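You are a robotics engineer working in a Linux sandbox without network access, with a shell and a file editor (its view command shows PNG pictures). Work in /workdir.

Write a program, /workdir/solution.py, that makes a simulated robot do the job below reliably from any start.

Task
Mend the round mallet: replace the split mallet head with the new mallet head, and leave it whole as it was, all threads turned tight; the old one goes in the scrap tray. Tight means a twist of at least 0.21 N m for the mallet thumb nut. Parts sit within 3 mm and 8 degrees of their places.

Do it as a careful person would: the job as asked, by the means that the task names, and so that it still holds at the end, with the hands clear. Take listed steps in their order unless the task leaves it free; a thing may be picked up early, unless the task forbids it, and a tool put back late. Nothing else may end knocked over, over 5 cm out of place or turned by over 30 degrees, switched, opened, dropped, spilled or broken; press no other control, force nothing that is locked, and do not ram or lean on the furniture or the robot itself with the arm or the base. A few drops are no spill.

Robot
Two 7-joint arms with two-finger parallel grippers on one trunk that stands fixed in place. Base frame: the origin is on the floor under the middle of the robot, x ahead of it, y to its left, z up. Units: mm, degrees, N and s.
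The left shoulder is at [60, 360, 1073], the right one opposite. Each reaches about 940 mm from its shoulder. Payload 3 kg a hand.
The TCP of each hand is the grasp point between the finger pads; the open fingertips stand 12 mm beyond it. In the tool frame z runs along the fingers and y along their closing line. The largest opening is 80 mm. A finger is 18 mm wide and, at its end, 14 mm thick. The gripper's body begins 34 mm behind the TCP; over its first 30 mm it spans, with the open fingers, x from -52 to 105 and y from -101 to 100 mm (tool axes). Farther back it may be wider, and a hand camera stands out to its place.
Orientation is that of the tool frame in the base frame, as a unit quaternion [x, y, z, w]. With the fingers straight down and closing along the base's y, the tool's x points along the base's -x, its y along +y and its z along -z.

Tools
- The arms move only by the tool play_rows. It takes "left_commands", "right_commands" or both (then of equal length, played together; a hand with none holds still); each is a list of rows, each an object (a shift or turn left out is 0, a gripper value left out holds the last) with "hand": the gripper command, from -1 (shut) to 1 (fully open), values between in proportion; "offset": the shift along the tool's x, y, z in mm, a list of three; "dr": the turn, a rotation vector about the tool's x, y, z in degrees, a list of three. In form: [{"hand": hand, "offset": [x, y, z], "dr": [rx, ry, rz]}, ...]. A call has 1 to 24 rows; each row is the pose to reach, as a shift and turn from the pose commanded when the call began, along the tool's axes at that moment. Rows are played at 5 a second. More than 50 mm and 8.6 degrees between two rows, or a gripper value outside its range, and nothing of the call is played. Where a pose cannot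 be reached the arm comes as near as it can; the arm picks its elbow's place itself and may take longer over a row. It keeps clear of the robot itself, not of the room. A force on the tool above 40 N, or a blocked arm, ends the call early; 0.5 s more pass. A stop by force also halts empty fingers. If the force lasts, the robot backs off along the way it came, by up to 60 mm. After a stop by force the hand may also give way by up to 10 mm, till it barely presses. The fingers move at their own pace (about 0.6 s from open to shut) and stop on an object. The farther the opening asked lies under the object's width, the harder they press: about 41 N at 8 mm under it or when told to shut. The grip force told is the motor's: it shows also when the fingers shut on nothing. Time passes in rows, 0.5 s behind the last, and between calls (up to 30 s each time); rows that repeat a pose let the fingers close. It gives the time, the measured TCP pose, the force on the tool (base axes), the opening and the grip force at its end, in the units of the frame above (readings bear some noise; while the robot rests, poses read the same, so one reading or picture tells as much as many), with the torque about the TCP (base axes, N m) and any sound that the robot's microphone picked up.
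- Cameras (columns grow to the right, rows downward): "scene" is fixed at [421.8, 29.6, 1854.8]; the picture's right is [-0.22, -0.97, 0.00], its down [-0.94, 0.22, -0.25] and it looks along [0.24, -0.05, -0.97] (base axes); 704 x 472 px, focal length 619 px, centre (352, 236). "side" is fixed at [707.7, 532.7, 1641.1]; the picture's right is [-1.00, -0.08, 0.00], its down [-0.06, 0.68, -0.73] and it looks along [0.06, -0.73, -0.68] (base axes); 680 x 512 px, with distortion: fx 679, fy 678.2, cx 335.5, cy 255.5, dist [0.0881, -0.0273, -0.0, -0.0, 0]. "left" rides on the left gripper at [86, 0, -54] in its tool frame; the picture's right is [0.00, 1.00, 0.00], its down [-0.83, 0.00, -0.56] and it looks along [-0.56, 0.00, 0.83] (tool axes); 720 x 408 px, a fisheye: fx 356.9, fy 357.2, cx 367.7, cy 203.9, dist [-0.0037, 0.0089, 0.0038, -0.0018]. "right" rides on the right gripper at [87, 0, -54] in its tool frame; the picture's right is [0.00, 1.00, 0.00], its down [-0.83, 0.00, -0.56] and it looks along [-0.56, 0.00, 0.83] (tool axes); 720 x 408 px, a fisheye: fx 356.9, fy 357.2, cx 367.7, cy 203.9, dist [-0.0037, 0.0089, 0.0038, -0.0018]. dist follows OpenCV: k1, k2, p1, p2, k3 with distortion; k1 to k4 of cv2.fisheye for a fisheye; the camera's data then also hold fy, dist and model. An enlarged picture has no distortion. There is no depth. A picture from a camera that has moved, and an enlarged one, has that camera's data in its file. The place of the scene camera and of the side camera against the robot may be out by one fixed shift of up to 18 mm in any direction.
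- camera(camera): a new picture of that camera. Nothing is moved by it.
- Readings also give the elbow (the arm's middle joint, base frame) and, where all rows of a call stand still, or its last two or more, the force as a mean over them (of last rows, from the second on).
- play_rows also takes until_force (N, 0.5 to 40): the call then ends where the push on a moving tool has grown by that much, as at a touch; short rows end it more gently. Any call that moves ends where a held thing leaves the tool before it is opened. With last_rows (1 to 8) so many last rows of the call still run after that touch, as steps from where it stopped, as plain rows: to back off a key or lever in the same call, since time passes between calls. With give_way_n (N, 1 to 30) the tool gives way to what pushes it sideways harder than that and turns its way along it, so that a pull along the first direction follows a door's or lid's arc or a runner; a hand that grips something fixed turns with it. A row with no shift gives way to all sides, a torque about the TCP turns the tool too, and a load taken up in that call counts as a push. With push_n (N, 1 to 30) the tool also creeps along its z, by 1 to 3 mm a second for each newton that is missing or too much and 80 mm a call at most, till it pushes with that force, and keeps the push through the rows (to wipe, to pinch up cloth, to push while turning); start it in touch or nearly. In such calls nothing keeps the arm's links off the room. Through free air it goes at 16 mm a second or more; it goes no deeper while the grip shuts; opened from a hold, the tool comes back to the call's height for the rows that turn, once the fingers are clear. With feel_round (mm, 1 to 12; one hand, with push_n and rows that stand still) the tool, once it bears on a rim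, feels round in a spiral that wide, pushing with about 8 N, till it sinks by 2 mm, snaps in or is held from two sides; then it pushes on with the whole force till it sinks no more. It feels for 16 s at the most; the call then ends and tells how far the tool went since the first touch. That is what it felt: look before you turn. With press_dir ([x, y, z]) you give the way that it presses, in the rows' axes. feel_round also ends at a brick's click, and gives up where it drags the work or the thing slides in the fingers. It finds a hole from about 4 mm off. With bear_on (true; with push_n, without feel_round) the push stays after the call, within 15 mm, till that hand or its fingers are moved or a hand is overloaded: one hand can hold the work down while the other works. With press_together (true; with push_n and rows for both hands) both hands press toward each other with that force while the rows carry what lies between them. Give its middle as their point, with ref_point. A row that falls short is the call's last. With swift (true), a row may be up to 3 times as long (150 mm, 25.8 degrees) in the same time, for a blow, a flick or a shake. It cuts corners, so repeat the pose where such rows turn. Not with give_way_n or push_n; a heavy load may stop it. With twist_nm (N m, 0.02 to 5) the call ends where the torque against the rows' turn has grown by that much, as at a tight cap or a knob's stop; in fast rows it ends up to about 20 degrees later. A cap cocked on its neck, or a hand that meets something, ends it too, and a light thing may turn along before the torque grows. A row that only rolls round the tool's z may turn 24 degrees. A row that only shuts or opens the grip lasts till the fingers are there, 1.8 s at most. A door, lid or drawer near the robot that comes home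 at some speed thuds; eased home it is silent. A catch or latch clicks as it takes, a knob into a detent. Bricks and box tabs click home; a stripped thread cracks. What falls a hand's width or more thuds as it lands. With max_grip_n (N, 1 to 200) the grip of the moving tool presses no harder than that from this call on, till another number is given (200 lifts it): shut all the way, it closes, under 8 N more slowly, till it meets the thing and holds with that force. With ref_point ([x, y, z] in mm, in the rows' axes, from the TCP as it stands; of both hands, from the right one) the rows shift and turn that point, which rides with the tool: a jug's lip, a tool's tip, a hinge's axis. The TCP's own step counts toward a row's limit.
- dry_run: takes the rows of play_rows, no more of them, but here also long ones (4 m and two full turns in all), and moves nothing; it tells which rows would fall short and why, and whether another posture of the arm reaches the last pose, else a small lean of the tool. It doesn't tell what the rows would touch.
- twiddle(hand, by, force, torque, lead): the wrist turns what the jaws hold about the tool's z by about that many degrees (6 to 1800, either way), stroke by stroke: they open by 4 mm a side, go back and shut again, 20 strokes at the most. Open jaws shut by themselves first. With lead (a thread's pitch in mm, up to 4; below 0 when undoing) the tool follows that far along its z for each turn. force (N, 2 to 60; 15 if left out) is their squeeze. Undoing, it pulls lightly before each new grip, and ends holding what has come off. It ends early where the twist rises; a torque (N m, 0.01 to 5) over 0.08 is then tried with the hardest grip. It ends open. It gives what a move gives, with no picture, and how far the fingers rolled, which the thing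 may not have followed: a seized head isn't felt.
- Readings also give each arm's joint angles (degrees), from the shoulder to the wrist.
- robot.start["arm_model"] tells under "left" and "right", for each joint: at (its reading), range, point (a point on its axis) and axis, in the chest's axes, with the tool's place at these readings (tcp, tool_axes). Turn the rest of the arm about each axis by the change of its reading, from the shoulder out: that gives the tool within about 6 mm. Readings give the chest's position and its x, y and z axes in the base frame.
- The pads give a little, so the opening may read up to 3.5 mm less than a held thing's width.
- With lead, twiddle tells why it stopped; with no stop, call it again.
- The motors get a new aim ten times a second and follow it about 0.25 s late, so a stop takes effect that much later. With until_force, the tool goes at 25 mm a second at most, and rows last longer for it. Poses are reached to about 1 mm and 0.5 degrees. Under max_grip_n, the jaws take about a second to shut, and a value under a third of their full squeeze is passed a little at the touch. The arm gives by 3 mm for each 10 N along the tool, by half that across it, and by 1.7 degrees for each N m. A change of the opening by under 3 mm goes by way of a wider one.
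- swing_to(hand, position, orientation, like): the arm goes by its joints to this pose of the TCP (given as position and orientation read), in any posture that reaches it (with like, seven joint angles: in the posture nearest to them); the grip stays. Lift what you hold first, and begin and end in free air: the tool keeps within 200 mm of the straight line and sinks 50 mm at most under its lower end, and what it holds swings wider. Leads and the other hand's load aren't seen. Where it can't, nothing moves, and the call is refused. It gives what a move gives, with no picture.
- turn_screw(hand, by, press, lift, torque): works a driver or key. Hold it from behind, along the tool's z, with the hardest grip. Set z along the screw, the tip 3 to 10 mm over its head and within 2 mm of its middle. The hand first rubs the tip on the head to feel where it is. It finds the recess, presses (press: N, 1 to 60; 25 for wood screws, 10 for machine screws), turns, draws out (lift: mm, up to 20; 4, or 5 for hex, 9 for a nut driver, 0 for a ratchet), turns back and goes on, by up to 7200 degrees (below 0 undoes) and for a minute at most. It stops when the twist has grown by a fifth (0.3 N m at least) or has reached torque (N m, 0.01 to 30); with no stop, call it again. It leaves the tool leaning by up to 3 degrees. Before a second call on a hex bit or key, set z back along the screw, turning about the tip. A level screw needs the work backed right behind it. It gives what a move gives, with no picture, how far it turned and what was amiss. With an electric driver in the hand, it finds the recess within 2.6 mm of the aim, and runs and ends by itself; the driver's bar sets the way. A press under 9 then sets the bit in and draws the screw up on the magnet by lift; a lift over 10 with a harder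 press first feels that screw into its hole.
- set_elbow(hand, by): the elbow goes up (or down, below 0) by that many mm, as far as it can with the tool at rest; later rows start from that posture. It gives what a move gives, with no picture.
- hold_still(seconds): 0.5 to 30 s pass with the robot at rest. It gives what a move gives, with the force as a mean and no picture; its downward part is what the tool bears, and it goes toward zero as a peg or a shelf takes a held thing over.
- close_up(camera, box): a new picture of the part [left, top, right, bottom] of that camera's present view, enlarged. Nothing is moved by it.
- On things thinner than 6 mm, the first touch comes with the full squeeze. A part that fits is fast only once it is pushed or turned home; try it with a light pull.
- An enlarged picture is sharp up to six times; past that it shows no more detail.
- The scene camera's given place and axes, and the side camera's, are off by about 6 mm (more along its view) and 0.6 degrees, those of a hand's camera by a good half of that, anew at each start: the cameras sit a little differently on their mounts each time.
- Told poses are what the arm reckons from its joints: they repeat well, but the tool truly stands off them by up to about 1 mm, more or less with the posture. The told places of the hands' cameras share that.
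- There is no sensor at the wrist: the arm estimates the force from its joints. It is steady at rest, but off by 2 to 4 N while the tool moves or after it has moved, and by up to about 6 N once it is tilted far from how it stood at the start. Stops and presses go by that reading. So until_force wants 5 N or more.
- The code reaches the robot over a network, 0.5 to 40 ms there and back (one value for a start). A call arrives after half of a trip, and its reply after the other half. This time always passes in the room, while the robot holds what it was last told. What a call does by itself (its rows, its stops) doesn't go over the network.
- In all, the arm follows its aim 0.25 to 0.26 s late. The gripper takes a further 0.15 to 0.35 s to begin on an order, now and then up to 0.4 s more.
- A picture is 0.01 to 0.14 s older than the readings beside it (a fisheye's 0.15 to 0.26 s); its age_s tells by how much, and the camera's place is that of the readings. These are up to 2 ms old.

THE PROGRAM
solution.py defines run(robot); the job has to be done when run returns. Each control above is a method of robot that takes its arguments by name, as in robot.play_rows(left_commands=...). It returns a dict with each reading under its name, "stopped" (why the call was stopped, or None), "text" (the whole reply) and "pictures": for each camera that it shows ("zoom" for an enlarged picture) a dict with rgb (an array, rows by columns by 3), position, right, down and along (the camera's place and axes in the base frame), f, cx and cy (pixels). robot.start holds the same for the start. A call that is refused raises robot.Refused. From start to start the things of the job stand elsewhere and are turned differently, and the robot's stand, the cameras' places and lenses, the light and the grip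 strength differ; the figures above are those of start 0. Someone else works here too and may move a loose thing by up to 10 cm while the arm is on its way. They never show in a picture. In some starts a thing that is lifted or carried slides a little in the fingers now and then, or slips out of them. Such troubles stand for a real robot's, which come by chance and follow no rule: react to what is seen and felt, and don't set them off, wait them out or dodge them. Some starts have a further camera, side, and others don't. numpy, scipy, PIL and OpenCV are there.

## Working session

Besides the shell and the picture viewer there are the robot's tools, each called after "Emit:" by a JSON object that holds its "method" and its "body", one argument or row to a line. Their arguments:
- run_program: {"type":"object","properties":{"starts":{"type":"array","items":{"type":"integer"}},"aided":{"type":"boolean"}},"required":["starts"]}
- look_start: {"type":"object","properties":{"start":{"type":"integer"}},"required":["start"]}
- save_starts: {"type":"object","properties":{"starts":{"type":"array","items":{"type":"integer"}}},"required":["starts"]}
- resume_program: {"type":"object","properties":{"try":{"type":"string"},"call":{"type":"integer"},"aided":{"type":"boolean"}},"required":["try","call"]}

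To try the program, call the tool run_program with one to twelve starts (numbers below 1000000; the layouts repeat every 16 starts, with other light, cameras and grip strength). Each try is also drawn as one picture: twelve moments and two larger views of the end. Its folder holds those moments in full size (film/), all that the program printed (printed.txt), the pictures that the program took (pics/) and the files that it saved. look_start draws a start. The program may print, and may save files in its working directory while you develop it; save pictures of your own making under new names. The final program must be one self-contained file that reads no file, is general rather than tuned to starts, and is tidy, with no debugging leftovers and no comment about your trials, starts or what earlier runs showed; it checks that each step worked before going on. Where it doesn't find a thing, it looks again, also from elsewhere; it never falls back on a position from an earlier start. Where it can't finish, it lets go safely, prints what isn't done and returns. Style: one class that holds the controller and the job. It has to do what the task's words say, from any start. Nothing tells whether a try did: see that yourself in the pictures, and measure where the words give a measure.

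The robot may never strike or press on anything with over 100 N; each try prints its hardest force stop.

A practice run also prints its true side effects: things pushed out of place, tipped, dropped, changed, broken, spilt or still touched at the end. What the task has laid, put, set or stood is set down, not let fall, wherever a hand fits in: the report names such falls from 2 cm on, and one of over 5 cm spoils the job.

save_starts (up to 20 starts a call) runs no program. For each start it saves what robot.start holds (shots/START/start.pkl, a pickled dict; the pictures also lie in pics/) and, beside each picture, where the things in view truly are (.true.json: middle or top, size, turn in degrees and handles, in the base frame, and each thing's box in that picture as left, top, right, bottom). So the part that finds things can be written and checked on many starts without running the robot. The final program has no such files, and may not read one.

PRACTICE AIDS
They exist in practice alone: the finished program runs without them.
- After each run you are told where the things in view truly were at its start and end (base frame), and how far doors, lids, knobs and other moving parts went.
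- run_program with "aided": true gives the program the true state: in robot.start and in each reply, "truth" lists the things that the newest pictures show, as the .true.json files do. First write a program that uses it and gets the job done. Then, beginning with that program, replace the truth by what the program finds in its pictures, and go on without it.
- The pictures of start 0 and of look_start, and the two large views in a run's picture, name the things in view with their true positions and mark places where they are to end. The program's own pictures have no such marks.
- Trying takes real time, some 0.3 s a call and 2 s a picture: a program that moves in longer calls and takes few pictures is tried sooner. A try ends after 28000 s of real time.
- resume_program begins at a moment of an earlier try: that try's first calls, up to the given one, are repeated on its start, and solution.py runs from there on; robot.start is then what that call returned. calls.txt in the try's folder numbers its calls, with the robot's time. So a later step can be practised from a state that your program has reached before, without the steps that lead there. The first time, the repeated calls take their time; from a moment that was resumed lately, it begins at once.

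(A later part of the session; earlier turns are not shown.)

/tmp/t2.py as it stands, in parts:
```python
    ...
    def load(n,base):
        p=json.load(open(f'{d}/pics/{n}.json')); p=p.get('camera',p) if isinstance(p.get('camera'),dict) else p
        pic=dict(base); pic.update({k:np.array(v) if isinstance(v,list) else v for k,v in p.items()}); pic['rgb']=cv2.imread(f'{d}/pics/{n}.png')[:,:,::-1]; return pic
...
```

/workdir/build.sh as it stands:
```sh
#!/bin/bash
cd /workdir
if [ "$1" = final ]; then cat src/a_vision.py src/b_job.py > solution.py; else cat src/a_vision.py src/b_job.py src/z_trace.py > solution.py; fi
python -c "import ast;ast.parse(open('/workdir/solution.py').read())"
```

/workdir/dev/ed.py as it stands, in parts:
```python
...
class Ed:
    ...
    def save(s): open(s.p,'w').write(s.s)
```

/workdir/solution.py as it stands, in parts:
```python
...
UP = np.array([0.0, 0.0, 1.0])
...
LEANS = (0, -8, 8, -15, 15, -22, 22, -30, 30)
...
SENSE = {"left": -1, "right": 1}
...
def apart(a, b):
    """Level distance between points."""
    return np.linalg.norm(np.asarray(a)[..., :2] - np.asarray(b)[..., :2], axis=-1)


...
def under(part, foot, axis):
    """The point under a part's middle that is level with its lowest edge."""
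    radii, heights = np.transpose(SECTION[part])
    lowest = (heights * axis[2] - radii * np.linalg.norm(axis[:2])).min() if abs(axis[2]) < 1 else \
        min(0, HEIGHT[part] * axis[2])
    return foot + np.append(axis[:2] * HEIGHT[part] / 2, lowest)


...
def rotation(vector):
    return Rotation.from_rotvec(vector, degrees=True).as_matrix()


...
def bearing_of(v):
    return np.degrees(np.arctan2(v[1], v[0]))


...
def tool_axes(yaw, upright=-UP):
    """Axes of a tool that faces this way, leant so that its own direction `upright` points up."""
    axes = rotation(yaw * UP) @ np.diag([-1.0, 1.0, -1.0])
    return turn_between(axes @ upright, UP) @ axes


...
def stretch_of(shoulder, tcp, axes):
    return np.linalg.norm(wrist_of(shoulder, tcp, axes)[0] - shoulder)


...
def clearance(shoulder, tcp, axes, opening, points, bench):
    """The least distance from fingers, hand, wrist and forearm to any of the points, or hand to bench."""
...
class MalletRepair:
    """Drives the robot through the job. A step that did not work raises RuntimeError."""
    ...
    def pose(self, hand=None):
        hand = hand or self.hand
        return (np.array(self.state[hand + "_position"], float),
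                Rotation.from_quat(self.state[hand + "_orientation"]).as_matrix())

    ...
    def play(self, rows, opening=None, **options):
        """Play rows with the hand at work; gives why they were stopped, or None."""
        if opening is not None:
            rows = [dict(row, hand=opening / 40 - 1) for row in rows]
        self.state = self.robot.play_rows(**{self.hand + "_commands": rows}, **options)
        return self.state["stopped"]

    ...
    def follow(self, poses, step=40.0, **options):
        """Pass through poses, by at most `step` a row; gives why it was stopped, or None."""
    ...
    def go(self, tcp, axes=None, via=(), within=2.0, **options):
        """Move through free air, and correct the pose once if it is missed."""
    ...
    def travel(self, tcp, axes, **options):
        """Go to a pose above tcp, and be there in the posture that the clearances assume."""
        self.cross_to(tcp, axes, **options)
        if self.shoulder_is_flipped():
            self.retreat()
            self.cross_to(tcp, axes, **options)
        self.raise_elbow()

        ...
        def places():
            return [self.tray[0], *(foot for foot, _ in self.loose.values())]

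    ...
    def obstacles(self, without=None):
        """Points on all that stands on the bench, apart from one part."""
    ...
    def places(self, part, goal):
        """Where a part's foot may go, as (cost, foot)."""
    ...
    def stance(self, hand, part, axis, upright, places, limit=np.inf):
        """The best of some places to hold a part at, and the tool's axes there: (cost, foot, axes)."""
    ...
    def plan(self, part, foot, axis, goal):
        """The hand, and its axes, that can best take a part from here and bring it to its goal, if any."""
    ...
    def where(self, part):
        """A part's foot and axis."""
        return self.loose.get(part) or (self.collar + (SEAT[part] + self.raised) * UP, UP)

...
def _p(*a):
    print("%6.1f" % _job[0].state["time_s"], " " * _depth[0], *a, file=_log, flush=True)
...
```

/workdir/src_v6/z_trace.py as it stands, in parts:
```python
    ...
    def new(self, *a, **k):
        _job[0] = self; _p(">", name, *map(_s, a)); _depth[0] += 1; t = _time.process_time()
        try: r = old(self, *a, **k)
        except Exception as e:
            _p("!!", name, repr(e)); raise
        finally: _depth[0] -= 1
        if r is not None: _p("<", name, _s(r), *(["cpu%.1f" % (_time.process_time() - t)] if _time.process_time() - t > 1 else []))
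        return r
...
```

```bash
cd /workdir && cat src/y_lay.py; cat dev/p1.py | head -50; grep -n "transfer split head" -A200 runs/033_start144/trace.txt | grep -v "fit#" | sed -n 38,75p | cut -c1-200
```

```text
# ---- development: put parts down the wrong way up on purpose
_dropped = set()
def _drop(self):
    part, foot, axis = self.load; _dropped.add(part)
    if "head" in part:
        rng = np.random.default_rng(int(abs(self.first_pose["left"][0] @ [7, 13, 29]) * 10) + len(part))
        sh = self.shoulder[self.hand]; best = None
        for c, place in self.places(part, "bench"):
            for turn in (100, 120, 140, -100, -120, -140, 170):
                yaw = bearing_of(place - sh) + turn
                if not -180 < (SENSE[self.hand] * -turn + 188) % 360 - 188 < 90: continue
                ax = tool_axes(yaw, rotation([0, _WAY * 58, 0]) @ -UP); tcp = place + 60 * UP
                if stretch_of(sh, tcp + 60 * UP, ax) > 670 or clearance(sh, tcp, ax, 80, self.obstacles(part), self.bench) < 15: continue
                k = c + rng.uniform(0, 10)
                if best is None or k < best[0]: best = (k, place, ax, yaw)
            if best and c > best[0]: break
        _, place, ax, yaw = best
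        self.travel(place + 60 * UP, tool_axes(yaw), within=8); self.go(place + 160 * UP, ax, within=8)
        low = under(part, ax @ foot, ax @ axis)[2]
        self.go(place + (3 - low) * UP, ax, step=15, within=5); self.play([{}, {}, {}, {}], 80)
        self.go(self.pose()[0] + 150 * UP, step=15, within=20); self.go(self.pose()[0], tool_axes(yaw), within=20)
        _p("DROPPED", part); raise RuntimeError("laid down on purpose")
    me = self.hand
    if other_hand(me) not in self.touched: raise SystemExit("calibrate first")
    self.load = (part, foot + HEIGHT[part] * axis, -axis)
    self.see_load = lambda pic: None
    try:
        self.hand_over()
    finally:
        del self.see_load
    place = self.carry("bench")
    self.go(*self.holding_at(place + 35 * UP), step=20)
    self.feel_to(*self.holding_at(place - 8 * UP))
    self.let_go(); _p("DROPPED", part, place)
    raise RuntimeError("flipped on purpose")
_sd = MalletRepair.set_down
def _sd2(self, goal):
    if self.load[0] not in _dropped: _drop(self)
    return _sd(self, goal)
MalletRepair.set_down = _sd2
_so = MalletRepair.slide_on
def _so2(self):
    if self.load[0] not in _dropped: _drop(self)
    return _so(self)
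MalletRepair.slide_on = _so2
_fo = MalletRepair.find_others
def _fo2(self):
    self.use("left"); self.use("right"); _fo(self)
MalletRepair.find_others = _fo2

_WAY = 1 if (tool_axes(0, rotation([0, 58, 0]) @ -UP)[2, 0] > 0) else -1
_dropped |= {"washer"}
import sys,time,pickle,json
src=open('src/a_vision.py').read()+open('src/b_job.py').read(); exec(src)
np.set_printoptions(precision=0,suppress=True)
class R: pass
def setup(k):
    d=f'shots/{k}'; st=pickle.load(open(d+'/start.pkl','rb')); r=R(); r.start=st
    r.camera=lambda camera:{'pictures':st['pictures']}
    T={t['name']:t for c in st['pictures'] for t in json.load(open(f'{d}/pics/000_{c}.true.json'))['things']}
    j=MalletRepair(r); j.collar=np.array(T['mallet thumb nut']['centre'])-91*UP; j.bench=850.
    j.loose['new head']=(np.array(T['new mallet head']['centre'])-36*UP,UP); j.tray=(np.array(T['mallet scrap']['top'])-4*UP,T['mallet scrap']['yaw'])
    p=j.picture('scene'); br=likeness(p,'nut'); C=max((x for z in range(840,1100,40) for x in peaks(ring_scores(p,br,RINGS['mallet'],z),z,1,0.15)),key=lambda c:c[0])[1]
    ray=unit(C+99*UP-p['position']); C=C+ray*(966-C[2])/ray[2]; C=fit(p,solid(j.mounted),C,shift=(4,4,1))[0]; j.offset['scene']=j.collar-C; p=j.picture('scene')
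    j.map_clutter(p,j.map_bench(p))
    j.hand=min(SENSE,key=lambda s:apart(j.shoulder[s],j.collar)); j.touched={j.hand:966}
    return j,p
if __name__=='__main__':
  ims=[]
  for k in map(int,sys.argv[1:]):
    j,p=setup(k)
    im=np.clip(from_above(p,p['rgb'][:,:,::-1].copy(),850.),0,255); im[j.room<1]//=2
    cell=lambda q:tuple(int(v) for v in((q[:2]-MAP[0,0])/CELL)[::-1])
    for q in j.clutter: cv2.circle(im,cell(q),1,(0,0,255),-1)
    out=[]; t=time.time()
    for part,goal in [('nut','bench'),('washer','bench'),('hoop','bench'),('split head','tray'),('new head','mallet'),('hoop','mallet'),('washer','mallet'),('nut','mallet')]:
        foot,axis=j.where(part)
        try: h,axes=j.plan(part,foot,axis,goal)
        except RuntimeError as e: out.append(str(e)); break
        j.hand=h; j.touched[h]=966; up=UP@axes
        if goal!='mallet':
            j.mounted.remove(part); c,foot,axes=j.stance(h,part,UP,up,j.places(part,goal))
        tcp=grasp_point(part,foot,UP,up); gap=clearance(j.shoulder[h],tcp,axes,OPENING[part],j.obstacles(part),850.)
        out.append('%s:%s l%d y%d g%d s%d'%(part[:2],h[0],np.degrees(np.arcsin(up[0])).round(),bearing_of(-axes[:,0]),gap,np.linalg.norm(wrist_of(j.shoulder[h],tcp,axes)[0]-j.shoulder[h])))
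        if goal=='mallet': j.loose.pop(part); j.mounted.append(part)
        else: j.loose[part]=(foot,UP); cv2.circle(im,cell(foot),int(RADIUS[part]/CELL),(0,255,0),1)
    print(k,' | '.join(out[:5]+[o[:4] for o in out[5:]]),'%.1fs'%(time.time()-t)); ims.append(im[::-1,::-1])
  while len(ims)%4: ims.append(0*ims[0])
  cv2.imwrite('dev/o.png',np.vstack([np.hstack(ims[i:i+4]) for i in range(0,len(ims),4)]))
332- 260.4      pic#36 call 135 scene zoom [(newhea,[644,53],850),(brahoo,[800,341],850),(crowas,[675,366],850),(malnut,[600,-211],850),(splhea,[690,-92],842,46)]
347- 260.4      colour#36 scene split head 0.30 -0.01 0.00 -0.20
348- 260.4     < look_at (0.32,([ 617.2 -177.7  882.1],[-0.   1.  -0.1])) cpu1.3
349- 260.4     > look_at scene split head [682.5 -67.5 849.1]
350- 260.4      pic#37 call 136 scene zoom [(newhea,[644,53],850),(brahoo,[800,341],850),(crowas,[675,366],850),(malnut,[600,-211],850),(splhea,[690,-92],842,46)]
365- 260.4      colour#37 scene split head 0.75 -0.09 -0.10 -0.45
366- 260.4     < look_at (0.30,([678.1 -90.3 850.2],[-0.   0.2  1. ])) cpu1.3
367- 260.4   > plan split head [692.5 -93.3 927.4] [ 0.1  0.  -1. ] tray
368- 260.4   < plan (right,yaw173/lean15.0)
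369- 260.4   > pick split head tray
370- 260.4    > plan split head [692.5 -93.3 927.4] [ 0.1  0.  -1. ] tray
371- 260.4    < plan (right,yaw173/lean15.0)
372- 272.1    > look_round
373- 272.1     pic#38 call 139 right wide 
374- 272.1     > look_at right split head [690.  -85.  849.1]
375- 272.1      pic#39 call 140 right zoom [(newhea,[644,53],850),(brahoo,[800,341],850),(crowas,[675,366],850),(malnut,[600,-211],850),(splhea,[690,-92],842,46),(malhan,[615,-80],858)]
390- 272.1      colour#39 right split head 1.00 -0.08 -0.07 -0.76
391- 272.1     < look_at (0.40,([ 688.1 -121.8  880.8],[0.4 0.9 0. ])) cpu1.4
392- 272.1     > look_at right split head [657.5 -70.  849.1]
393- 272.1      pic#40 call 141 right zoom [(newhea,[644,53],850),(brahoo,[800,341],850),(crowas,[675,366],850),(malnut,[600,-211],850),(splhea,[690,-92],842,46),(malhan,[615,-80],858)]
408- 272.1      colour#40 right split head 0.97 -0.08 -0.09 -0.66
409- 272.1     < look_at (0.32,([663.2 -42.6 877.8],[-0.4 -0.9 -0. ])) cpu1.6
410- 272.1     > look_at right split head [610.  -45.  849.1]
411- 272.1      pic#41 call 142 right zoom [(newhea,[644,53],850),(brahoo,[800,341],850),(crowas,[675,366],850),(malnut,[600,-211],850),(splhea,[690,-92],842,46),(malhan,[615,-80],858)]
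426- 272.1     < look_at (0.32,None) cpu1.5
427- 272.1    < look_round True cpu5.8
428- 272.1    > plan split head [ 688.1 -121.8  880.8] [0.4 0.9 0. ] tray
429- 272.1    < plan (None,None)
430- 272.1    !! pick RuntimeError('no hand can get at the split head')
431- 272.1   > recover split head
432- 278.5     play r 1  [ 698.1  -93.1 1111.5] F [-1.5 -0.7 -0.8] Tz -0.05 w 75.0 g 0.0 q [  11   40   17   53   -3  100 -147] 
433- 283.3    > see_top split head range(0, 103, 5)
434- 283.3     pic#42 call 145 right zoom [(newhea,[644,53],850),(brahoo,[800,341],850),(crowas,[675,366],850),(malnut,[600,-211],850),(splhea,[690,-92],842,46),(malhan,[615,-80],858)]
```

```bash
cd /workdir && python - <<'E'
from PIL import Image
import glob
d='runs/033_start144/'
ims=[Image.open(d+'f%03d.jpg'%n).convert('RGB') for n in (32,34)]
import re
L=open(d+'trace.txt').read()
z=re.findall(r'pic#(\d+) call \d+ (?:left|right) zoom',L)
print(z)
sel=[n for n in map(int,z) if n>34][:2]
ims+=[Image.open(d+'f%03d.jpg'%n).convert('RGB') for n in sel]
W=Image.new('RGB',(400*len(ims),400))
for i,im in enumerate(ims): W.paste(im.resize((400,400)),(400*i,0))
W.save('/tmp/v.png')
E
```

```text
['4', '6', '7', '12', '13', '15', '16', '18', '19', '20', '21', '23', '24', '25', '26', '28', '29', '30', '31', '32', '39', '40', '41', '42', '49', '50', '51', '52', '54', '55', '56', '57', '64', '65', '66', '67', '69', '70', '71', '73', '74', '76', '77', '78', '79', '81', '82', '83', '84', '85', '92', '93', '94', '95', '97', '98', '99', '101', '102', '104', '105', '106', '107', '109', '110', '111', '112', '114', '115', '116', '117', '118', '125', '126', '127', '128', '130', '131', '132', '134', '135', '137', '138', '139', '140', '142', '143', '144', '145', '147', '148', '149', '150']
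```

View /tmp/v.png

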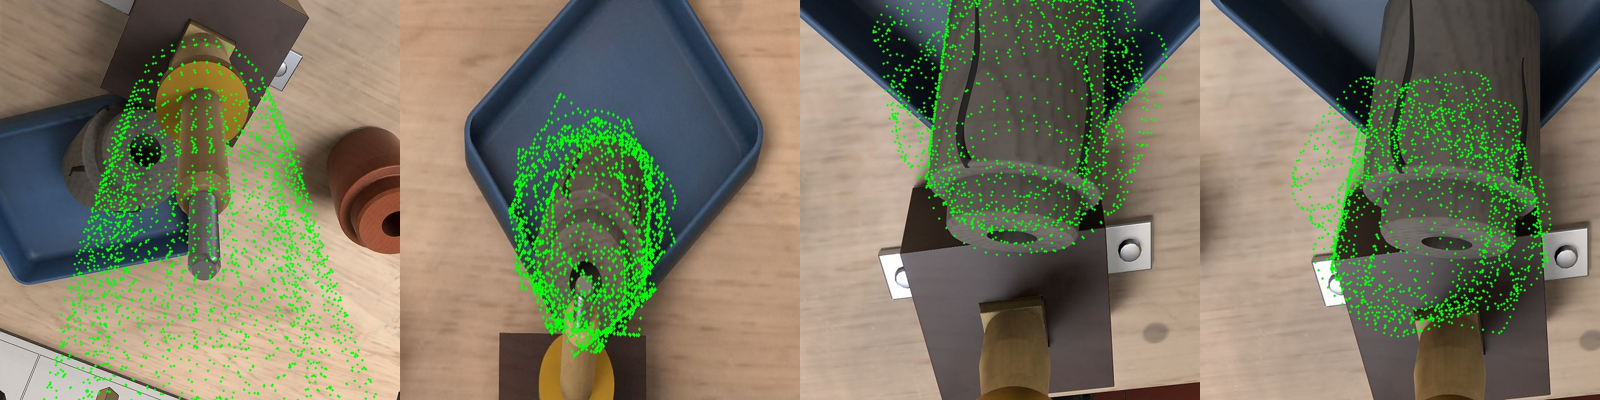

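```bash
cd /workdir && cat > src/y_edge.py <<'E'

# ---- development: stand the hoop on its edge, and let the split head fall near the tray
_dropped = set()
_WAY = 1 if (tool_axes(0, rotation([0, 58, 0]) @ -UP)[2, 0] > 0) else -1
_LEANS = LEANS
_pk0 = MalletRepair.pick
def _pk2(self, part, goal):
    global LEANS
    if part == "hoop" and part not in _dropped and _EDGE:
        for l in (30, -30):
            if tool_axes(0, rotation([0, -l, 0]) @ -UP)[2, 0] < 0: LEANS = (l,)
        if self.plan(part, *self.where(part), "mallet")[0] is None: LEANS = _LEANS; _dropped.add(part); _p("no edge")
        else: goal = "mallet"
    try: return _pk0(self, part, goal)
    finally: LEANS = _LEANS
MalletRepair.pick = _pk2
def _edge(self):
    part, foot, axis = self.load; _dropped.add(part)
    rng = np.random.default_rng(int(abs(self.first_pose["left"][0] @ [7, 13, 29]) * 10) + len(part))
    sh = self.shoulder[self.hand]; best = None
    for c, place in self.places(part, "bench"):
        for turn in (100, 120, 140, -100, -120, -140, 170):
            yaw = bearing_of(place - sh) + turn
            if not -180 < (SENSE[self.hand] * -turn + 188) % 360 - 188 < 90: continue
            ax = tool_axes(yaw, rotation([0, _WAY * 56, 0]) @ -UP); tcp = place + 45 * UP
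            if stretch_of(sh, tcp + 60 * UP, ax) > 670 or clearance(sh, tcp, ax, 80, self.obstacles(part), self.bench) < 12: continue
            k = c + rng.uniform(0, 10)
            if best is None or k < best[0]: best = (k, place, ax, yaw)
        if best and c > best[0]: break
    _, place, ax, yaw = best
    self.travel(place + 60 * UP, tool_axes(yaw), within=8); self.go(place + 160 * UP, ax, within=8)
    low = under(part, ax @ foot, ax @ axis)[2]; _p("edge axis", ax @ axis * 100, "low", low)
    self.go(place + (22 - low) * UP, ax, step=15, within=5)
    self.follow([(place + (-3 - low) * UP, ax)], step=2.5, until_force=6); self.play([{}, {}, {}, {}], 80)
    self.go(self.pose()[0] + 150 * UP, step=15, within=20); self.go(self.pose()[0], tool_axes(yaw), within=20)
    _p("DROPPED", part); raise RuntimeError("stood on edge on purpose")
def _fall(self):
    part, foot, upright = self.load; _dropped.add(part)
    rng = np.random.default_rng(int(abs(self.first_pose["left"][0] @ [7, 13, 29]) * 10))
    _, place, axes = self.stance(self.hand, part, UP, upright, self.places(part, "tray"))
    far = apart(place, self.collar); share = rng.uniform(min(90 / far, 0.8), 1.05)
    self.travel(self.collar + share * (place - self.collar) - axes @ foot, axes, within=6)
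    t, a = self.pose(); self.go(t, a @ rotation([rng.uniform(-8, 8), rng.uniform(-8, 8), 0]), within=30)
    self.play([{}, {}, {}, {}], 80); _p("DROPPED", part, share)
    raise RuntimeError("dropped on purpose")
_tf = MalletRepair.transfer
_sd = MalletRepair.set_down
_st0 = MalletRepair.stance
def _sd2(self, goal):
    if self.load[0] == "split head" and "split head" not in _dropped: _fall(self)
    return _sd(self, goal)
MalletRepair.set_down = _sd2
_lo = MalletRepair.lift_off
def _lo2(self, part):
    r = _lo(self, part)
    if r and part == "hoop" and part not in _dropped and _EDGE: _edge(self)
    return r
MalletRepair.lift_off = _lo2
def _tf2(self, part, goal):
    if part == "new head": raise SystemExit
    return _tf(self, part, goal)
MalletRepair.transfer = _tf2
_EDGE = True
_run2 = run
def run(robot):
    try: _run2(robot)
    except SystemExit: print("harness end")
E
./build.sh && cat src/y_edge.py >> solution.py
```

```text
(no output)
```

Emit:
{"method": "run_program", "body": {
  "starts": [145,146,147,148,151,154,155,157],
  "aided": true
}}

```text
start 145: the program ran to its end; ended at 558 s after 353 calls; force stops 0; side effects: mallet head old was dropped, not set down; picture: runs/034_start145/film.png
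truly, at the start (base frame, mm): new mallet head middle [732.0, 90.0, 886.0], turned 161.0 degrees; brass hoop middle [665.0, -80.0, 1031.0], turned -90.0 degrees; crown washer middle [665.0, -80.0, 1044.0], turned -90.0 degrees; mallet thumb nut middle [665.0, -80.0, 1057.0], turned -90.0 degrees; split mallet head middle [665.0, -80.0, 1002.0], turned -90.0 degrees; mallet scrap top [867.0, -65.0, 854.0], turned 91.0 degrees; mallet handle middle [665.0, -80.0, 961.0], turned -90.0 degrees
truly, at the end (base frame, mm): new mallet head middle [732.0, 90.0, 886.0], turned 161.0 degrees; brass hoop middle [849.0, 339.0, 857.0], turned -176.0 degrees; crown washer middle [724.0, 365.0, 856.0], turned -67.0 degrees; mallet thumb nut middle [727.0, -210.0, 857.0], turned -133.0 degrees; split mallet head middle [889.0, -468.0, 768.0], turned 94.0 degrees; mallet scrap top [862.0, -68.0, 854.0], turned 92.0 degrees
Trying again: stood on edge on purpose.
Trying again: the hoop stood on its edge.
Trying again: dropped on purpose.
Trying again: no hand can get at the split head.
Trying again: no hand can get at the split head.
Trying again: no hand can get at the split head.
Trying again: the split head is not where it was.
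Stopped: the split head is not where it was. Not done: put the split head in the tray, put the new head on, put the hoop on, put the washer on, screw the nut tight, check the tray.

start 146: the program ran to its end; ended at 520 s after 335 calls; force stops 0; side effects: mallet head old was dropped, not set down; picture: runs/034_start146/film.png
truly, at the start (base frame, mm): new mallet head middle [745.0, 4.0, 886.0], turned -178.0 degrees; brass hoop middle [615.0, -130.0, 1031.0], turned -90.0 degrees; crown washer middle [615.0, -130.0, 1044.0], turned -90.0 degrees; mallet thumb nut middle [615.0, -130.0, 1057.0], turned -90.0 degrees; split mallet head middle [615.0, -130.0, 1002.0], turned -90.0 degrees; mallet scrap top [830.0, -253.0, 854.0], turned -90.0 degrees; mallet handle middle [615.0, -130.0, 961.0], turned -90.0 degrees
truly, at the end (base frame, mm): new mallet head middle [745.0, 4.0, 886.0], turned -178.0 degrees; brass hoop middle [675.0, 365.0, 857.0], turned -175.0 degrees; crown washer middle [775.0, 290.0, 856.0], turned -69.0 degrees; mallet thumb nut middle [674.0, -259.0, 857.0], turned 98.0 degrees; split mallet head middle [928.0, 272.0, 878.0], turned -113.0 degrees; mallet scrap top [830.0, -253.0, 854.0], turned -90.0 degrees
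Trying again: stood on edge on purpose.
Trying again: the hoop stood on its edge.
Trying again: dropped on purpose.
Trying again: no hand can get at the split head.
Trying again: no hand can get at the split head.
Trying again: no hand can get at the split head.
Trying again: no hand can get at the split head.
Stopped: no hand can get at the split head. Not done: put the split head in the tray, put the new head on, put the hoop on, put the washer on, screw the nut tight, check the tray.

start 147: the program ran to its end; ended at 518 s after 316 calls; force stops 0; side effects: mallet head old was dropped, not set down; picture: runs/034_start147/film.png
truly, at the start (base frame, mm): new mallet head middle [663.0, 101.0, 886.0], turned -48.0 degrees; brass hoop middle [565.0, -30.0, 1031.0], turned -90.0 degrees; crown washer middle [565.0, -30.0, 1044.0], turned -90.0 degrees; mallet thumb nut middle [565.0, -30.0, 1057.0], turned -90.0 degrees; split mallet head middle [565.0, -30.0, 1002.0], turned -90.0 degrees; mallet scrap top [718.0, -74.0, 854.0], turned 173.0 degrees; mallet handle middle [565.0, -30.0, 961.0], turned -90.0 degrees
truly, at the end (base frame, mm): new mallet head middle [663.0, 101.0, 886.0], turned -48.0 degrees; brass hoop middle [750.0, 390.0, 857.0], turned -132.0 degrees; crown washer middle [625.0, 415.0, 856.0], turned -46.0 degrees; mallet thumb nut middle [576.0, -185.0, 857.0], turned 28.0 degrees; split mallet head middle [670.0, -572.0, 773.0], turned -62.0 degrees; mallet scrap top [718.0, -74.0, 854.0], turned 173.0 degrees
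Trying again: stood on edge on purpose.
Trying again: the hoop stood on its edge.
Trying again: dropped on purpose.
Trying again: no hand can get at the split head.
Trying again: no hand can get at the split head.
Trying again: no hand can get at the split head.
Trying again: no hand can get at the split head.
Stopped: no hand can get at the split head. Not done: put the split head in the tray, put the new head on, put the hoop on, put the washer on, screw the nut tight, check the tray.

start 148: the program ran to its end; ended at 562 s after 368 calls; force stops 0; side effects: mallet head old was dropped, not set down; picture: runs/034_start148/film.png
truly, at the start (base frame, mm): new mallet head middle [556.0, -28.0, 886.0], turned 84.0 degrees; brass hoop middle [565.0, -130.0, 1031.0], turned -90.0 degrees; crown washer middle [565.0, -130.0, 1044.0], turned -90.0 degrees; mallet thumb nut middle [565.0, -130.0, 1057.0], turned -90.0 degrees; split mallet head middle [565.0, -130.0, 1002.0], turned -90.0 degrees; mallet scrap top [753.0, -128.0, 854.0], turned 140.0 degrees; mallet handle middle [565.0, -130.0, 961.0], turned -90.0 degrees
truly, at the end (base frame, mm): new mallet head middle [556.0, -28.0, 886.0], turned 84.0 degrees; brass hoop middle [801.0, 141.0, 857.0], turned -91.0 degrees; crown washer middle [774.0, 242.0, 856.0], turned -55.0 degrees; mallet thumb nut middle [675.0, -260.0, 857.0], turned -55.0 degrees; split mallet head middle [810.0, -514.0, 768.0], turned -96.0 degrees; mallet scrap top [754.0, -130.0, 854.0], turned 141.0 degrees
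Trying again: stood on edge on purpose.
Trying again: the hoop stood on its edge.
Trying again: dropped on purpose.
Trying again: no hand can get at the split head.
Trying again: no hand can get at the split head.
Trying again: the split head is not where it was.
Trying again: no hand can get at the split head.
Stopped: no hand can get at the split head. Not done: put the split head in the tray, put the new head on, put the hoop on, put the washer on, screw the nut tight, check the tray.

start 151: the program ran to its end; ended at 547 s after 341 calls; force stops 0; side effects: mallet head old on the floor; mallet head old was dropped, not set down; picture: runs/034_start151/film.png
truly, at the start (base frame, mm): new mallet head middle [681.0, -131.0, 886.0], turned 133.0 degrees; brass hoop middle [565.0, -30.0, 1031.0], turned -90.0 degrees; crown washer middle [565.0, -30.0, 1044.0], turned -90.0 degrees; mallet thumb nut middle [565.0, -30.0, 1057.0], turned -90.0 degrees; split mallet head middle [565.0, -30.0, 1002.0], turned -90.0 degrees; mallet scrap top [789.0, 105.0, 854.0], turned 13.0 degrees; mallet handle middle [565.0, -30.0, 961.0], turned -90.0 degrees
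truly, at the end (base frame, mm): new mallet head middle [681.0, -131.0, 886.0], turned 133.0 degrees; brass hoop middle [600.0, 390.0, 857.0], turned -108.0 degrees; crown washer middle [724.0, 390.0, 856.0], turned -49.0 degrees; mallet thumb nut middle [776.0, -60.0, 857.0], turned -75.0 degrees; split mallet head middle [698.0, 173.0, 28.0], turned 102.0 degrees; mallet scrap top [789.0, 105.0, 854.0], turned 13.0 degrees
Trying again: stood on edge on purpose.
Trying again: the hoop stood on its edge.
Trying again: stopped in row 10 (left hand): the held thing left the tool; the commanded pose is now the measured one.
Trying again: dropped on purpose.
Trying again: no hand can get at the split head.
Trying again: no hand can get at the split head.
Trying again: no hand can get at the split head.
Trying again: no hand can get at the split head.
Stopped: no hand can get at the split head. Not done: put the split head in the tray, put the new head on, put the hoop on, put the washer on, screw the nut tight, check the tray.

start 154: the program ran to its end; ended at 429 s after 239 calls; force stops 0; side effects: mallet head old was dropped, not set down; picture: runs/034_start154/film.png
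truly, at the start (base frame, mm): new mallet head middle [639.0, 42.0, 886.0], turned 105.0 degrees; brass hoop middle [565.0, 20.0, 1031.0], turned -90.0 degrees; crown washer middle [565.0, 20.0, 1044.0], turned -90.0 degrees; mallet thumb nut middle [565.0, 20.0, 1057.0], turned -90.0 degrees; split mallet head middle [565.0, 20.0, 1002.0], turned -90.0 degrees; mallet scrap top [765.0, 72.0, 854.0], turned -8.0 degrees; mallet handle middle [565.0, 20.0, 961.0], turned -90.0 degrees
truly, at the end (base frame, mm): new mallet head middle [639.0, 41.0, 886.0], turned 105.0 degrees; brass hoop middle [626.0, 440.0, 857.0], turned 167.0 degrees; crown washer middle [800.0, 315.0, 856.0], turned -79.0 degrees; mallet thumb nut middle [751.0, 415.0, 857.0], turned -60.0 degrees; split mallet head middle [776.0, 105.0, 881.0], turned 90.0 degrees; mallet scrap top [770.0, 72.0, 854.0], turned -7.0 degrees
Trying again: stopped in row 12 (left hand): the held thing left the tool; the commanded pose is now the measured one.
Trying again: stopped in row 12 (left hand): the held thing left the tool; the commanded pose is now the measured one.
Trying again: the hoop sticks to the handle.
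Trying again: the hoop sticks to the handle.
Trying again: stood on edge on purpose.
Trying again: the hoop stood on its edge.
Trying again: dropped on purpose.
harness end

start 155: the program ran to its end; ended at 217 s after 110 calls; force stops 0; side effects: none; picture: runs/034_start155/film.png
truly, at the start (base frame, mm): new mallet head middle [738.0, 135.0, 886.0], turned 121.0 degrees; brass hoop middle [615.0, 20.0, 1031.0], turned -90.0 degrees; crown washer middle [615.0, 20.0, 1044.0], turned -90.0 degrees; mallet thumb nut middle [615.0, 20.0, 1057.0], turned -90.0 degrees; split mallet head middle [615.0, 20.0, 1002.0], turned -90.0 degrees; mallet scrap top [763.0, -26.0, 854.0], turned 84.0 degrees; mallet handle middle [615.0, 20.0, 961.0], turned -90.0 degrees
truly, at the end (base frame, mm): new mallet head middle [738.0, 135.0, 886.0], turned 121.0 degrees; brass hoop middle [890.0, 335.0, 857.0], turned -169.0 degrees; crown washer middle [650.0, 439.0, 856.0], turned -49.0 degrees; mallet thumb nut middle [750.0, 439.0, 857.0], turned 140.0 degrees; split mallet head middle [615.0, 20.0, 1002.0], turned -88.0 degrees; mallet scrap top [763.0, -26.0, 854.0], turned 84.0 degrees
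Trying again: the nut does not come to stand in its place.
Trying again: the arm does not reach its pose.
Trying again: the hoop cannot be brought to the bench.
Trying again: the hoop cannot be brought to the bench.
Trying again: the hoop cannot be brought to the bench.
Trying again: the hoop cannot be brought to the bench.
Stopped: the hoop cannot be brought to the bench. Not done: take the hoop off, put the split head in the tray, put the new head on, put the hoop on, put the washer on, screw the nut tight, check the tray.

start 157: the program ran to its end; ended at 401 s after 231 calls; force stops 0; side effects: none; picture: runs/034_start157/film.png
truly, at the start (base frame, mm): new mallet head middle [761.0, -72.0, 886.0], turned 163.0 degrees; brass hoop middle [615.0, -80.0, 1031.0], turned -90.0 degrees; crown washer middle [615.0, -80.0, 1044.0], turned -90.0 degrees; mallet thumb nut middle [615.0, -80.0, 1057.0], turned -90.0 degrees; split mallet head middle [615.0, -80.0, 1002.0], turned -90.0 degrees; mallet scrap top [830.0, -203.0, 854.0], turned -90.0 degrees; mallet handle middle [615.0, -80.0, 961.0], turned -90.0 degrees
truly, at the end (base frame, mm): new mallet head middle [761.0, -72.0, 886.0], turned 163.0 degrees; brass hoop middle [657.0, 61.0, 879.0], turned 66.0 degrees; crown washer middle [775.0, 65.0, 856.0], turned -97.0 degrees; mallet thumb nut middle [625.0, -235.0, 857.0], turned 162.0 degrees; split mallet head middle [615.0, -80.0, 1002.0], turned -89.0 degrees; mallet scrap top [830.0, -203.0, 854.0], turned -90.0 degrees
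Trying again: stopped in row 9 (left hand): the held thing left the tool; the commanded pose is now the measured one.
Trying again: the hoop sticks to the handle.
Trying again: stood on edge on purpose.
Trying again: the hoop is nowhere to be seen.
Trying again: the hoop is nowhere to be seen.
Trying again: the hoop is nowhere to be seen.
Stopped: the hoop is nowhere to be seen. Not done: take the hoop off, put the split head in the tray, put the new head on, put the hoop on, put the washer on, screw the nut tight, check the tray.
```

```bash
cd /workdir && grep -n "does not come to stand" -B22 -A8 runs/034_start155/trace.txt | head -48 | cut -c1-230; echo; grep -n "DROPPED" -A130 runs/034_start157/trace.txt | grep -v "fit#" | cut -c1-210 | head -40
```

```text
96-  74.3    > stroke -1
97-  82.3    > stroke -1
98-  90.2    > stroke -1
99-  97.9    > stroke -1
100- 106.0    > stroke -1
101- 113.8    > stroke -1
102- 121.8    > lift_off nut
103- 123.4     pic#14 call 58 left zoom [(newhea,[738,135],850),(brahoo,[615,20],1024),(crowas,[615,20],1038),(malnut,[615,20],1064,1),(splhea,[615,20],966),(malhan,[615,20],858)]
104- 123.4     fit#14 4 [615.5  20.8 965.1] d [-0.2 -0.  -0.2] e0.53
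105- 123.4     fit#14 4 [615.3  20.7 965.5] d [-0.3 -0.2 -5.8] e0.53
106- 123.4    < lift_off True
107- 123.4   > set_down bench
108- 123.4    > carry bench
109- 128.2     > look_round
110- 128.2      pic#15 call 61 left wide 
111- 128.2     < look_round False
112- 128.2    < carry [800.  415.  849.3]
113- 131.9    pic#16 call 63 left zoom [(newhea,[738,135],850),(brahoo,[615,20],1024),(crowas,[615,20],1038),(malnut,[800,414],894,1),(splhea,[615,20],966),(malhan,[615,20],858)]
114- 131.9    fit#16 1 [800.2 415.4 893.8] d [ 0.3  0.  -1.2] tilt [-0.  -1.3] e0.61
115- 132.9    > feel_to [799.6 415.  855.6] yaw-26/lean1.0
116- 136.1      play l 19 {'until_force': 7} [799.7 414.5 870.9] F [0.6 3.5 0.4] Tz -0.02 w 29.0 g 38.7 q [-19  50  21  76 -18  57 -22] 
117- 136.1    < feel_to 15.29
118: 136.1    !! set_down RuntimeError('the nut does not come to stand in its place')
119- 136.1   > recover nut
120- 139.2   > set_down bench
121- 139.2    > carry bench
122- 140.5     > look_round
123- 140.5      pic#17 call 68 left wide 
124- 140.5     < look_round False
125- 140.5    < carry [750.  440.  849.3]
126- 144.3    pic#18 call 70 left zoom [(newhea,[738,135],850),(brahoo,[615,20],1024),(crowas,[615,20],1038),(malnut,[751,439],896,1),(splhea,[615,20],966),(malhan,[615,20],858)]

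395: 295.6    DROPPED hoop
396- 295.6    !! pick RuntimeError('stood on edge on purpose')
397- 295.6   > recover hoop
398- 296.3     play r 1  [ 650.    65.1 1029.4] F [-0.5 -0.7  0.5] Tz 0.0 w 79.4 g 0.0 q [  16   38   29   73  -19   73 -111] 
399- 302.3    > see_top hoop range(0, 45, 5)
400- 302.3     pic#40 call 157 right zoom [(newhea,[761,-72],850),(brahoo,[657,61],839,90),(crowas,[775,65],850),(malnut,[625,-235],850),(splhea,[615,-80],966),(malhan,[615,-80],858)]
410- 302.3    < see_top False
411- 302.3       raised 0.00 collar [614.8 -80.2 966. ]
412- 302.3    > survey hoop
413- 306.6     pic#41 call 159 scene wide 
414- 310.0     pic#42 call 161 left wide 
415- 311.7     pic#43 call 163 left wide 
416- 313.5     pic#44 call 165 left wide 
417- 315.8       set_elbow [ -7 -32 -13 122  -7  89 -18]
418- 319.9     pic#45 call 169 right wide 
419- 321.5     pic#46 call 171 right wide 
420- 323.3     pic#47 call 173 right wide 
421- 323.3     !! survey RuntimeError('the hoop is nowhere to be seen')
422- 323.3    !! recover RuntimeError('the hoop is nowhere to be seen')
423- 323.3   > recover hoop
424- 324.1     play r 1  [ 579.  -299.5 1242.9] F [-1.9  0.4  0.6] Tz -0.01 w 79.4 g 0.1 q [ -4  -7   9 101   1  86   6] 
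425- 326.8    > see_top hoop range(0, 45, 5)
426- 326.8     pic#48 call 176 right zoom [(newhea,[761,-72],850),(brahoo,[657,61],839,90),(crowas,[775,65],850),(malnut,[625,-235],850),(splhea,[615,-80],966),(malhan,[615,-80],858)]
436- 326.8    < see_top False
437- 326.8       raised 0.00 collar [614.8 -80.2 966. ]
438- 326.8    > survey hoop
439- 331.1     pic#49 call 178 scene wide 
440- 334.6     pic#50 call 180 left wide 
441- 336.4     pic#51 call 182 left wide 
442- 338.1     pic#52 call 184 left wide 
443- 344.0     pic#53 call 187 right wide 
444- 345.6     pic#54 call 189 right wide 
445- 347.4     pic#55 call 191 right wide 
446- 347.4     !! survey RuntimeError('the hoop is nowhere to be seen')
447- 347.4    !! recover RuntimeError('the hoop is nowhere to be seen')
448- 347.4   > recover hoop
449- 348.2     play r 1  [ 580.  -299.4 1243.1] F [-0.8  1.6  0.5] Tz -0.15 w 79.4 g 0.0 q [-10  -7  16 101   2  86   5] 
450- 350.9    > see_top hoop range(0, 45, 5)
451- 350.9     pic#56 call 194 right zoom [(newhea,[761,-72],850),(brahoo,[657,61],839,90),(crowas,[775,65],850),(malnut,[625,-235],850),(splhea,[615,-80],966),(malhan,[615,-80],858)]
461- 350.9    < see_top False
```

```bash
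cd /workdir && python - <<'E'
from PIL import Image
d='runs/034_start155/'
a=Image.open(d+'f015.jpg'); b=Image.open(d+'f016.jpg').resize((408,408))
W=Image.new('RGB',(720+408,408)); W.paste(a,(0,0)); W.paste(b,(720,0)); W.save('/tmp/v.png')
E
grep -h "< feel_to" -B1 runs/033_*/trace.txt | grep -v "^--" | paste - - | awk '{print $NF}' | sort -n | uniq | tr '\n' ' ' | cut -c1-1500; echo; grep -h "colour#" runs/033_*/trace.txt | awk '{ if ($4=="split"||$4=="new") {p=$4; v=$6} else {p=$4; v=$5}; print p, $3=="scene"?"scene":"hand", v}' | sort -k1,2 -k3n | awk '{k=$1" "$2; n[k]++; if (n[k]<=8) s[k]=s[k]" "$3} END{for(k in s) print k, n[k], s[k]}'
```

```text
3.08 3.16 3.19 3.35 3.50 3.56 3.61 3.63 3.66 3.69 3.77 3.78 3.81 3.82 3.84 3.98 4.00 4.01 4.07 4.23 4.27 4.35 4.40 4.42 4.47 4.49 4.50 4.57 4.61 4.64 4.66 4.70 5.59 5.98 7.42 7.63 7.71 7.76 7.78 7.92 7.95 7.96 7.97 8.02 8.04 8.07 8.09 8.10 8.22 8.26 8.28 8.31 8.34 8.37 8.45 8.49 8.54 8.58 8.60 8.65 8.73 8.82 8.87 9.02 9.14 9.93 10.44 11.39 11.80 12.84 13.73 13.96 14.01 14.91 15.05 15.43 16.32 16.75 17.00 17.66 18.03 19.06 19.20 20.03 20.38 20.55 21.00 21.20 21.93 29.63 30.69 71.63 72.29 72.90 

hoop scene 6  0.97 0.98 1.00 1.00 1.00 1.00
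washer hand 50  0.83 0.87 0.88 0.92 0.92 0.93 0.93 0.93
split hand 44  0.29 0.31 0.32 0.32 0.38 0.41 0.44 0.62
nut scene 13  0.94 0.99 0.99 0.99 0.99 0.99 1.00 1.00
nut hand 132  0.00 0.04 0.44 0.44 0.48 0.49 0.51 0.55
new hand 22  0.57 0.57 0.77 0.77 0.77 0.79 0.79 0.82
washer scene 2  0.98 0.99
hoop hand 49  0.66 0.69 0.71 0.71 0.72 0.72 0.73 0.73
split scene 19  0.24 0.24 0.25 0.25 0.25 0.28 0.29 0.29
new scene 13  0.85 0.85 0.86 0.87 0.88 0.88 0.89 0.92
```

View /tmp/v.png

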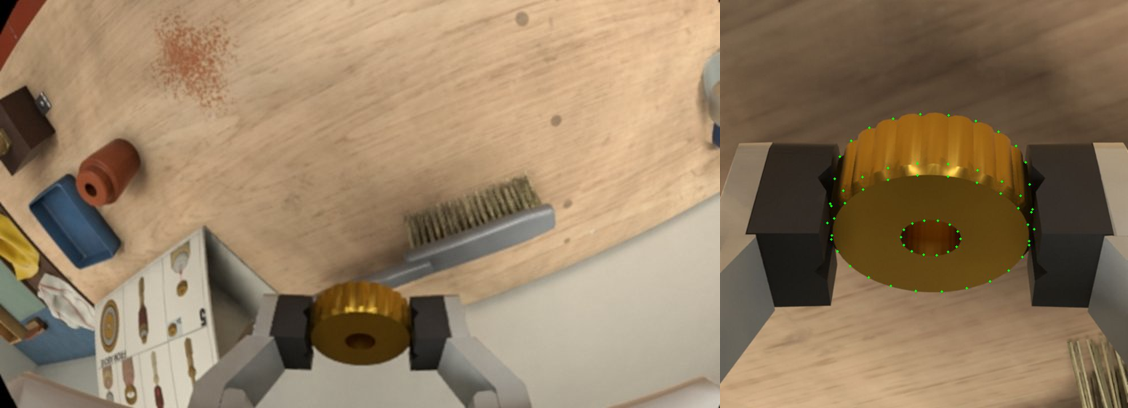

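```bash
cd /workdir && cat > dev/stops.py <<'E'
import re,glob,sys,numpy as np,collections
R=collections.defaultdict(list)
for d in sorted(sum((glob.glob(a) for a in sys.argv[1:]),[])):
    try: L=open(d+'/trace.txt').read().split('\n')
    except OSError: continue
    stack={}
    for i,l in enumerate(L):
        m=re.match(r' *[\d.]+( +)> (\w+) ?(.*)',l[:200]) 
        if not m: continue
        dep=len(m[1]); stack[dep]=(m[2],m[3])
        if m[2]=='feel_to':
            ctx=stack.get(dep-1,('?',''))[0]; part=[v[1] for k,v in stack.items() if v[0]=='transfer' and k<dep]
            j=i+1
            while j<len(L) and ' play ' in L[j]: j+=1
            r=re.search(r'< feel_to ([\d.]+)',L[j]) if j<len(L) else None
            f=re.search(r'\[ *([-\d.]+) +([-\d.]+) +([-\d.]+) *\] F \[ *([-\d.]+) +([-\d.]+) +([-\d.]+) *\]',L[j-1])
            if f: R[ctx].append((d[5:],part[-1] if part else '',float(r[1]) if r else None,*map(float,f.groups())))
for c,v in R.items():
    st=[x for x in v if x[2] is not None]
    print(c,len(v),'stopped',len(st), 'met pct',np.percentile([x[2] for x in st],[0,2,50,98,100]).round(1) if st else '', 'Fz',np.percentile([x[8] for x in st],[0,2,10,50,100]).round(1) if st else '')
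    if c=='calibrate': print('  z',np.percentile([x[5] for x in st],[0,2,50,98,100]))
    for x in st:
        if c=='set_down' and x[2]>10.3 or c=='slide_on' and x[2]>5.5 or c in('pick','stroke','is_tight','take_over'): print('   ',x)
E
python dev/stops.py 'runs/020*' 'runs/02[4-9]*' 'runs/03*'
```

```text
calibrate 138 stopped 138 met pct [ 5.6 10.2 18.5 25.5 27.4] Fz [-2.3 -1.5 -0.7  0.7  4.4]
  z [1076.3   1076.474 1077.2   1077.826 1078.   ]
unscrew 13 stopped 0 met pct  Fz 
set_down 252 stopped 252 met pct [ 6.4  7.2  8.2  9.5 15.3] Fz [-3.1 -1.7 -0.8  0.5  3.9]
    ('033_start144', 'hoop bench', 12.84, 800.1, 340.0, 869.4, -0.5, 2.0, 2.6)
    ('034_start155', 'nut bench', 15.29, 799.7, 414.5, 870.9, 0.6, 3.5, 0.4)
pick 451 stopped 0 met pct  Fz 
slide_on 179 stopped 132 met pct [ 2.7  3.1  4.3 72.2 72.9] Fz [-1.7 -1.4 -0.5  1.   4.7]
    ('020_start104', 'washer mallet', 30.14, 615.1, -78.9, 1077.6, 1.6, 1.5, -0.6)
    ('024_start103', 'new head mallet', 72.65, 565.0, -28.9, 1107.4, 1.0, -2.5, -0.8)
    ('024_start103', 'new head mallet', 72.13, 566.1, -27.8, 1107.1, 0.7, -1.5, -1.7)
    ('024_start104', 'washer mallet', 29.13, 615.5, -79.2, 1078.0, 1.4, 0.4, -1.3)
    ('024_start107', 'new head mallet', 5.94, 614.4, 17.7, 1038.0, -0.4, 1.3, 1.1)
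    ('027_start108', 'nut mallet', 11.96, 565.8, -30.1, 1079.7, -1.0, 0.2, -0.5)
    ('027_start108', 'nut mallet', 10.4, 565.4, -28.6, 1080.0, -0.1, -0.5, -0.8)
    ('027_start108', 'nut mallet', 10.78, 566.3, -30.1, 1080.5, 1.0, 0.6, 0.7)
    ('027_start111', '', 10.25, 566.9, -29.6, 1079.6, -0.3, 0.3, -0.8)
    ('031_start139', 'new head mallet', 5.62, 615.8, 19.7, 1038.5, 1.2, 0.2, 0.4)
    ('033_start145', 'new head mallet', 5.98, 663.8, -79.8, 1040.6, 0.0, -0.8, -0.1)
    ('033_start147', 'washer mallet', 30.69, 564.7, -30.3, 1078.4, -0.3, 0.2, 0.6)
    ('033_start149', 'new head mallet', 71.63, 565.6, -32.0, 1106.1, -0.1, 0.2, 0.3)
    ('033_start149', 'new head mallet', 72.29, 566.1, -32.1, 1107.0, -1.1, 1.1, 2.0)
    ('033_start149', 'washer mallet', 29.63, 563.3, -26.3, 1083.8, 0.3, 1.1, 0.5)
    ('033_start155', 'new head mallet', 72.9, 612.9, 18.9, 1106.7, 1.9, 2.7, 4.3)
tighten 13 stopped 0 met pct  Fz 
take_over 21 stopped 0 met pct  Fz 
lift_off 6 stopped 0 met pct  Fz 
transfer 14 stopped 6 met pct [ 7.7  7.7  8.2 10.7 10.9] Fz [-1.1 -1.1 -0.9 -0.   2.3]
stroke 105 stopped 0 met pct  Fz 
? 18 stopped 0 met pct  Fz 
put_aside 2 stopped 1 met pct [54.9 54.9 54.9 54.9 54.9] Fz [1.5 1.5 1.5 1.5 1.5]
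```

```bash
cd /workdir && ./build.sh final && python - <<'E'
import ast,re
s=open('solution.py').read(); t=ast.parse(s)
print(len(s.split('\n')),'lines; longest',max(map(len,s.split('\n'))))
names=[n.name for n in ast.walk(t) if isinstance(n,ast.FunctionDef)]
names+=[x.id for n in t.body if isinstance(n,ast.Assign) for tg in n.targets for x in ast.walk(tg) if isinstance(x,ast.Name)]
names+=[a.asname or a.name for n in t.body if isinstance(n,(ast.Import,ast.ImportFrom)) for a in n.names]
print('unused',[n for n in names if len(re.findall(r'\b%s\b'%n,s))<2])
for f in ast.walk(t):
    if isinstance(f,ast.FunctionDef):
        st={x.id for x in ast.walk(f) if isinstance(x,ast.Name) and isinstance(x.ctx,ast.Store)}|{a.arg for a in f.args.args}
        ld={x.id for x in ast.walk(f) if isinstance(x,ast.Name) and isinstance(x.ctx,ast.Load)}
        if st-ld-{'_','self'}: print(f.name,st-ld)
print([l for l in s.split('\n') if re.search(r'truth|open\(|trial|debug|start \d|TODO',l)])
E
python -c "import sys; print(sys.version)"; md5sum solution.py
```

```text
1386 lines; longest 116
unused ['__init__']
['        trials = random.normal(size=(3000, 5)) @ np.linalg.inv(np.linalg.cholesky(stiffness))', '        trials *= random.uniform(0.1, 1, (3000, 1))', '        spots = np.stack(np.broadcast_arrays(trials @ gain + 40, np.arange(len(edge))), -1)', '        best = np.argsort(0.004 * (((moved + trials) / doubt) ** 2).sum(1) - scores)[:12]', '        near = best[np.abs((trials[best] - trials[best[0]]) @ gain).mean(1) < 2]', '        change, clearness = trials[near].mean(0), scores[best[0]]']
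3.13.15 (main, Aug  5 2026, 12:25:43) [GCC 15.3.0]
d66e74e1d0c32ef67252b97693d9ad1f  solution.py
```

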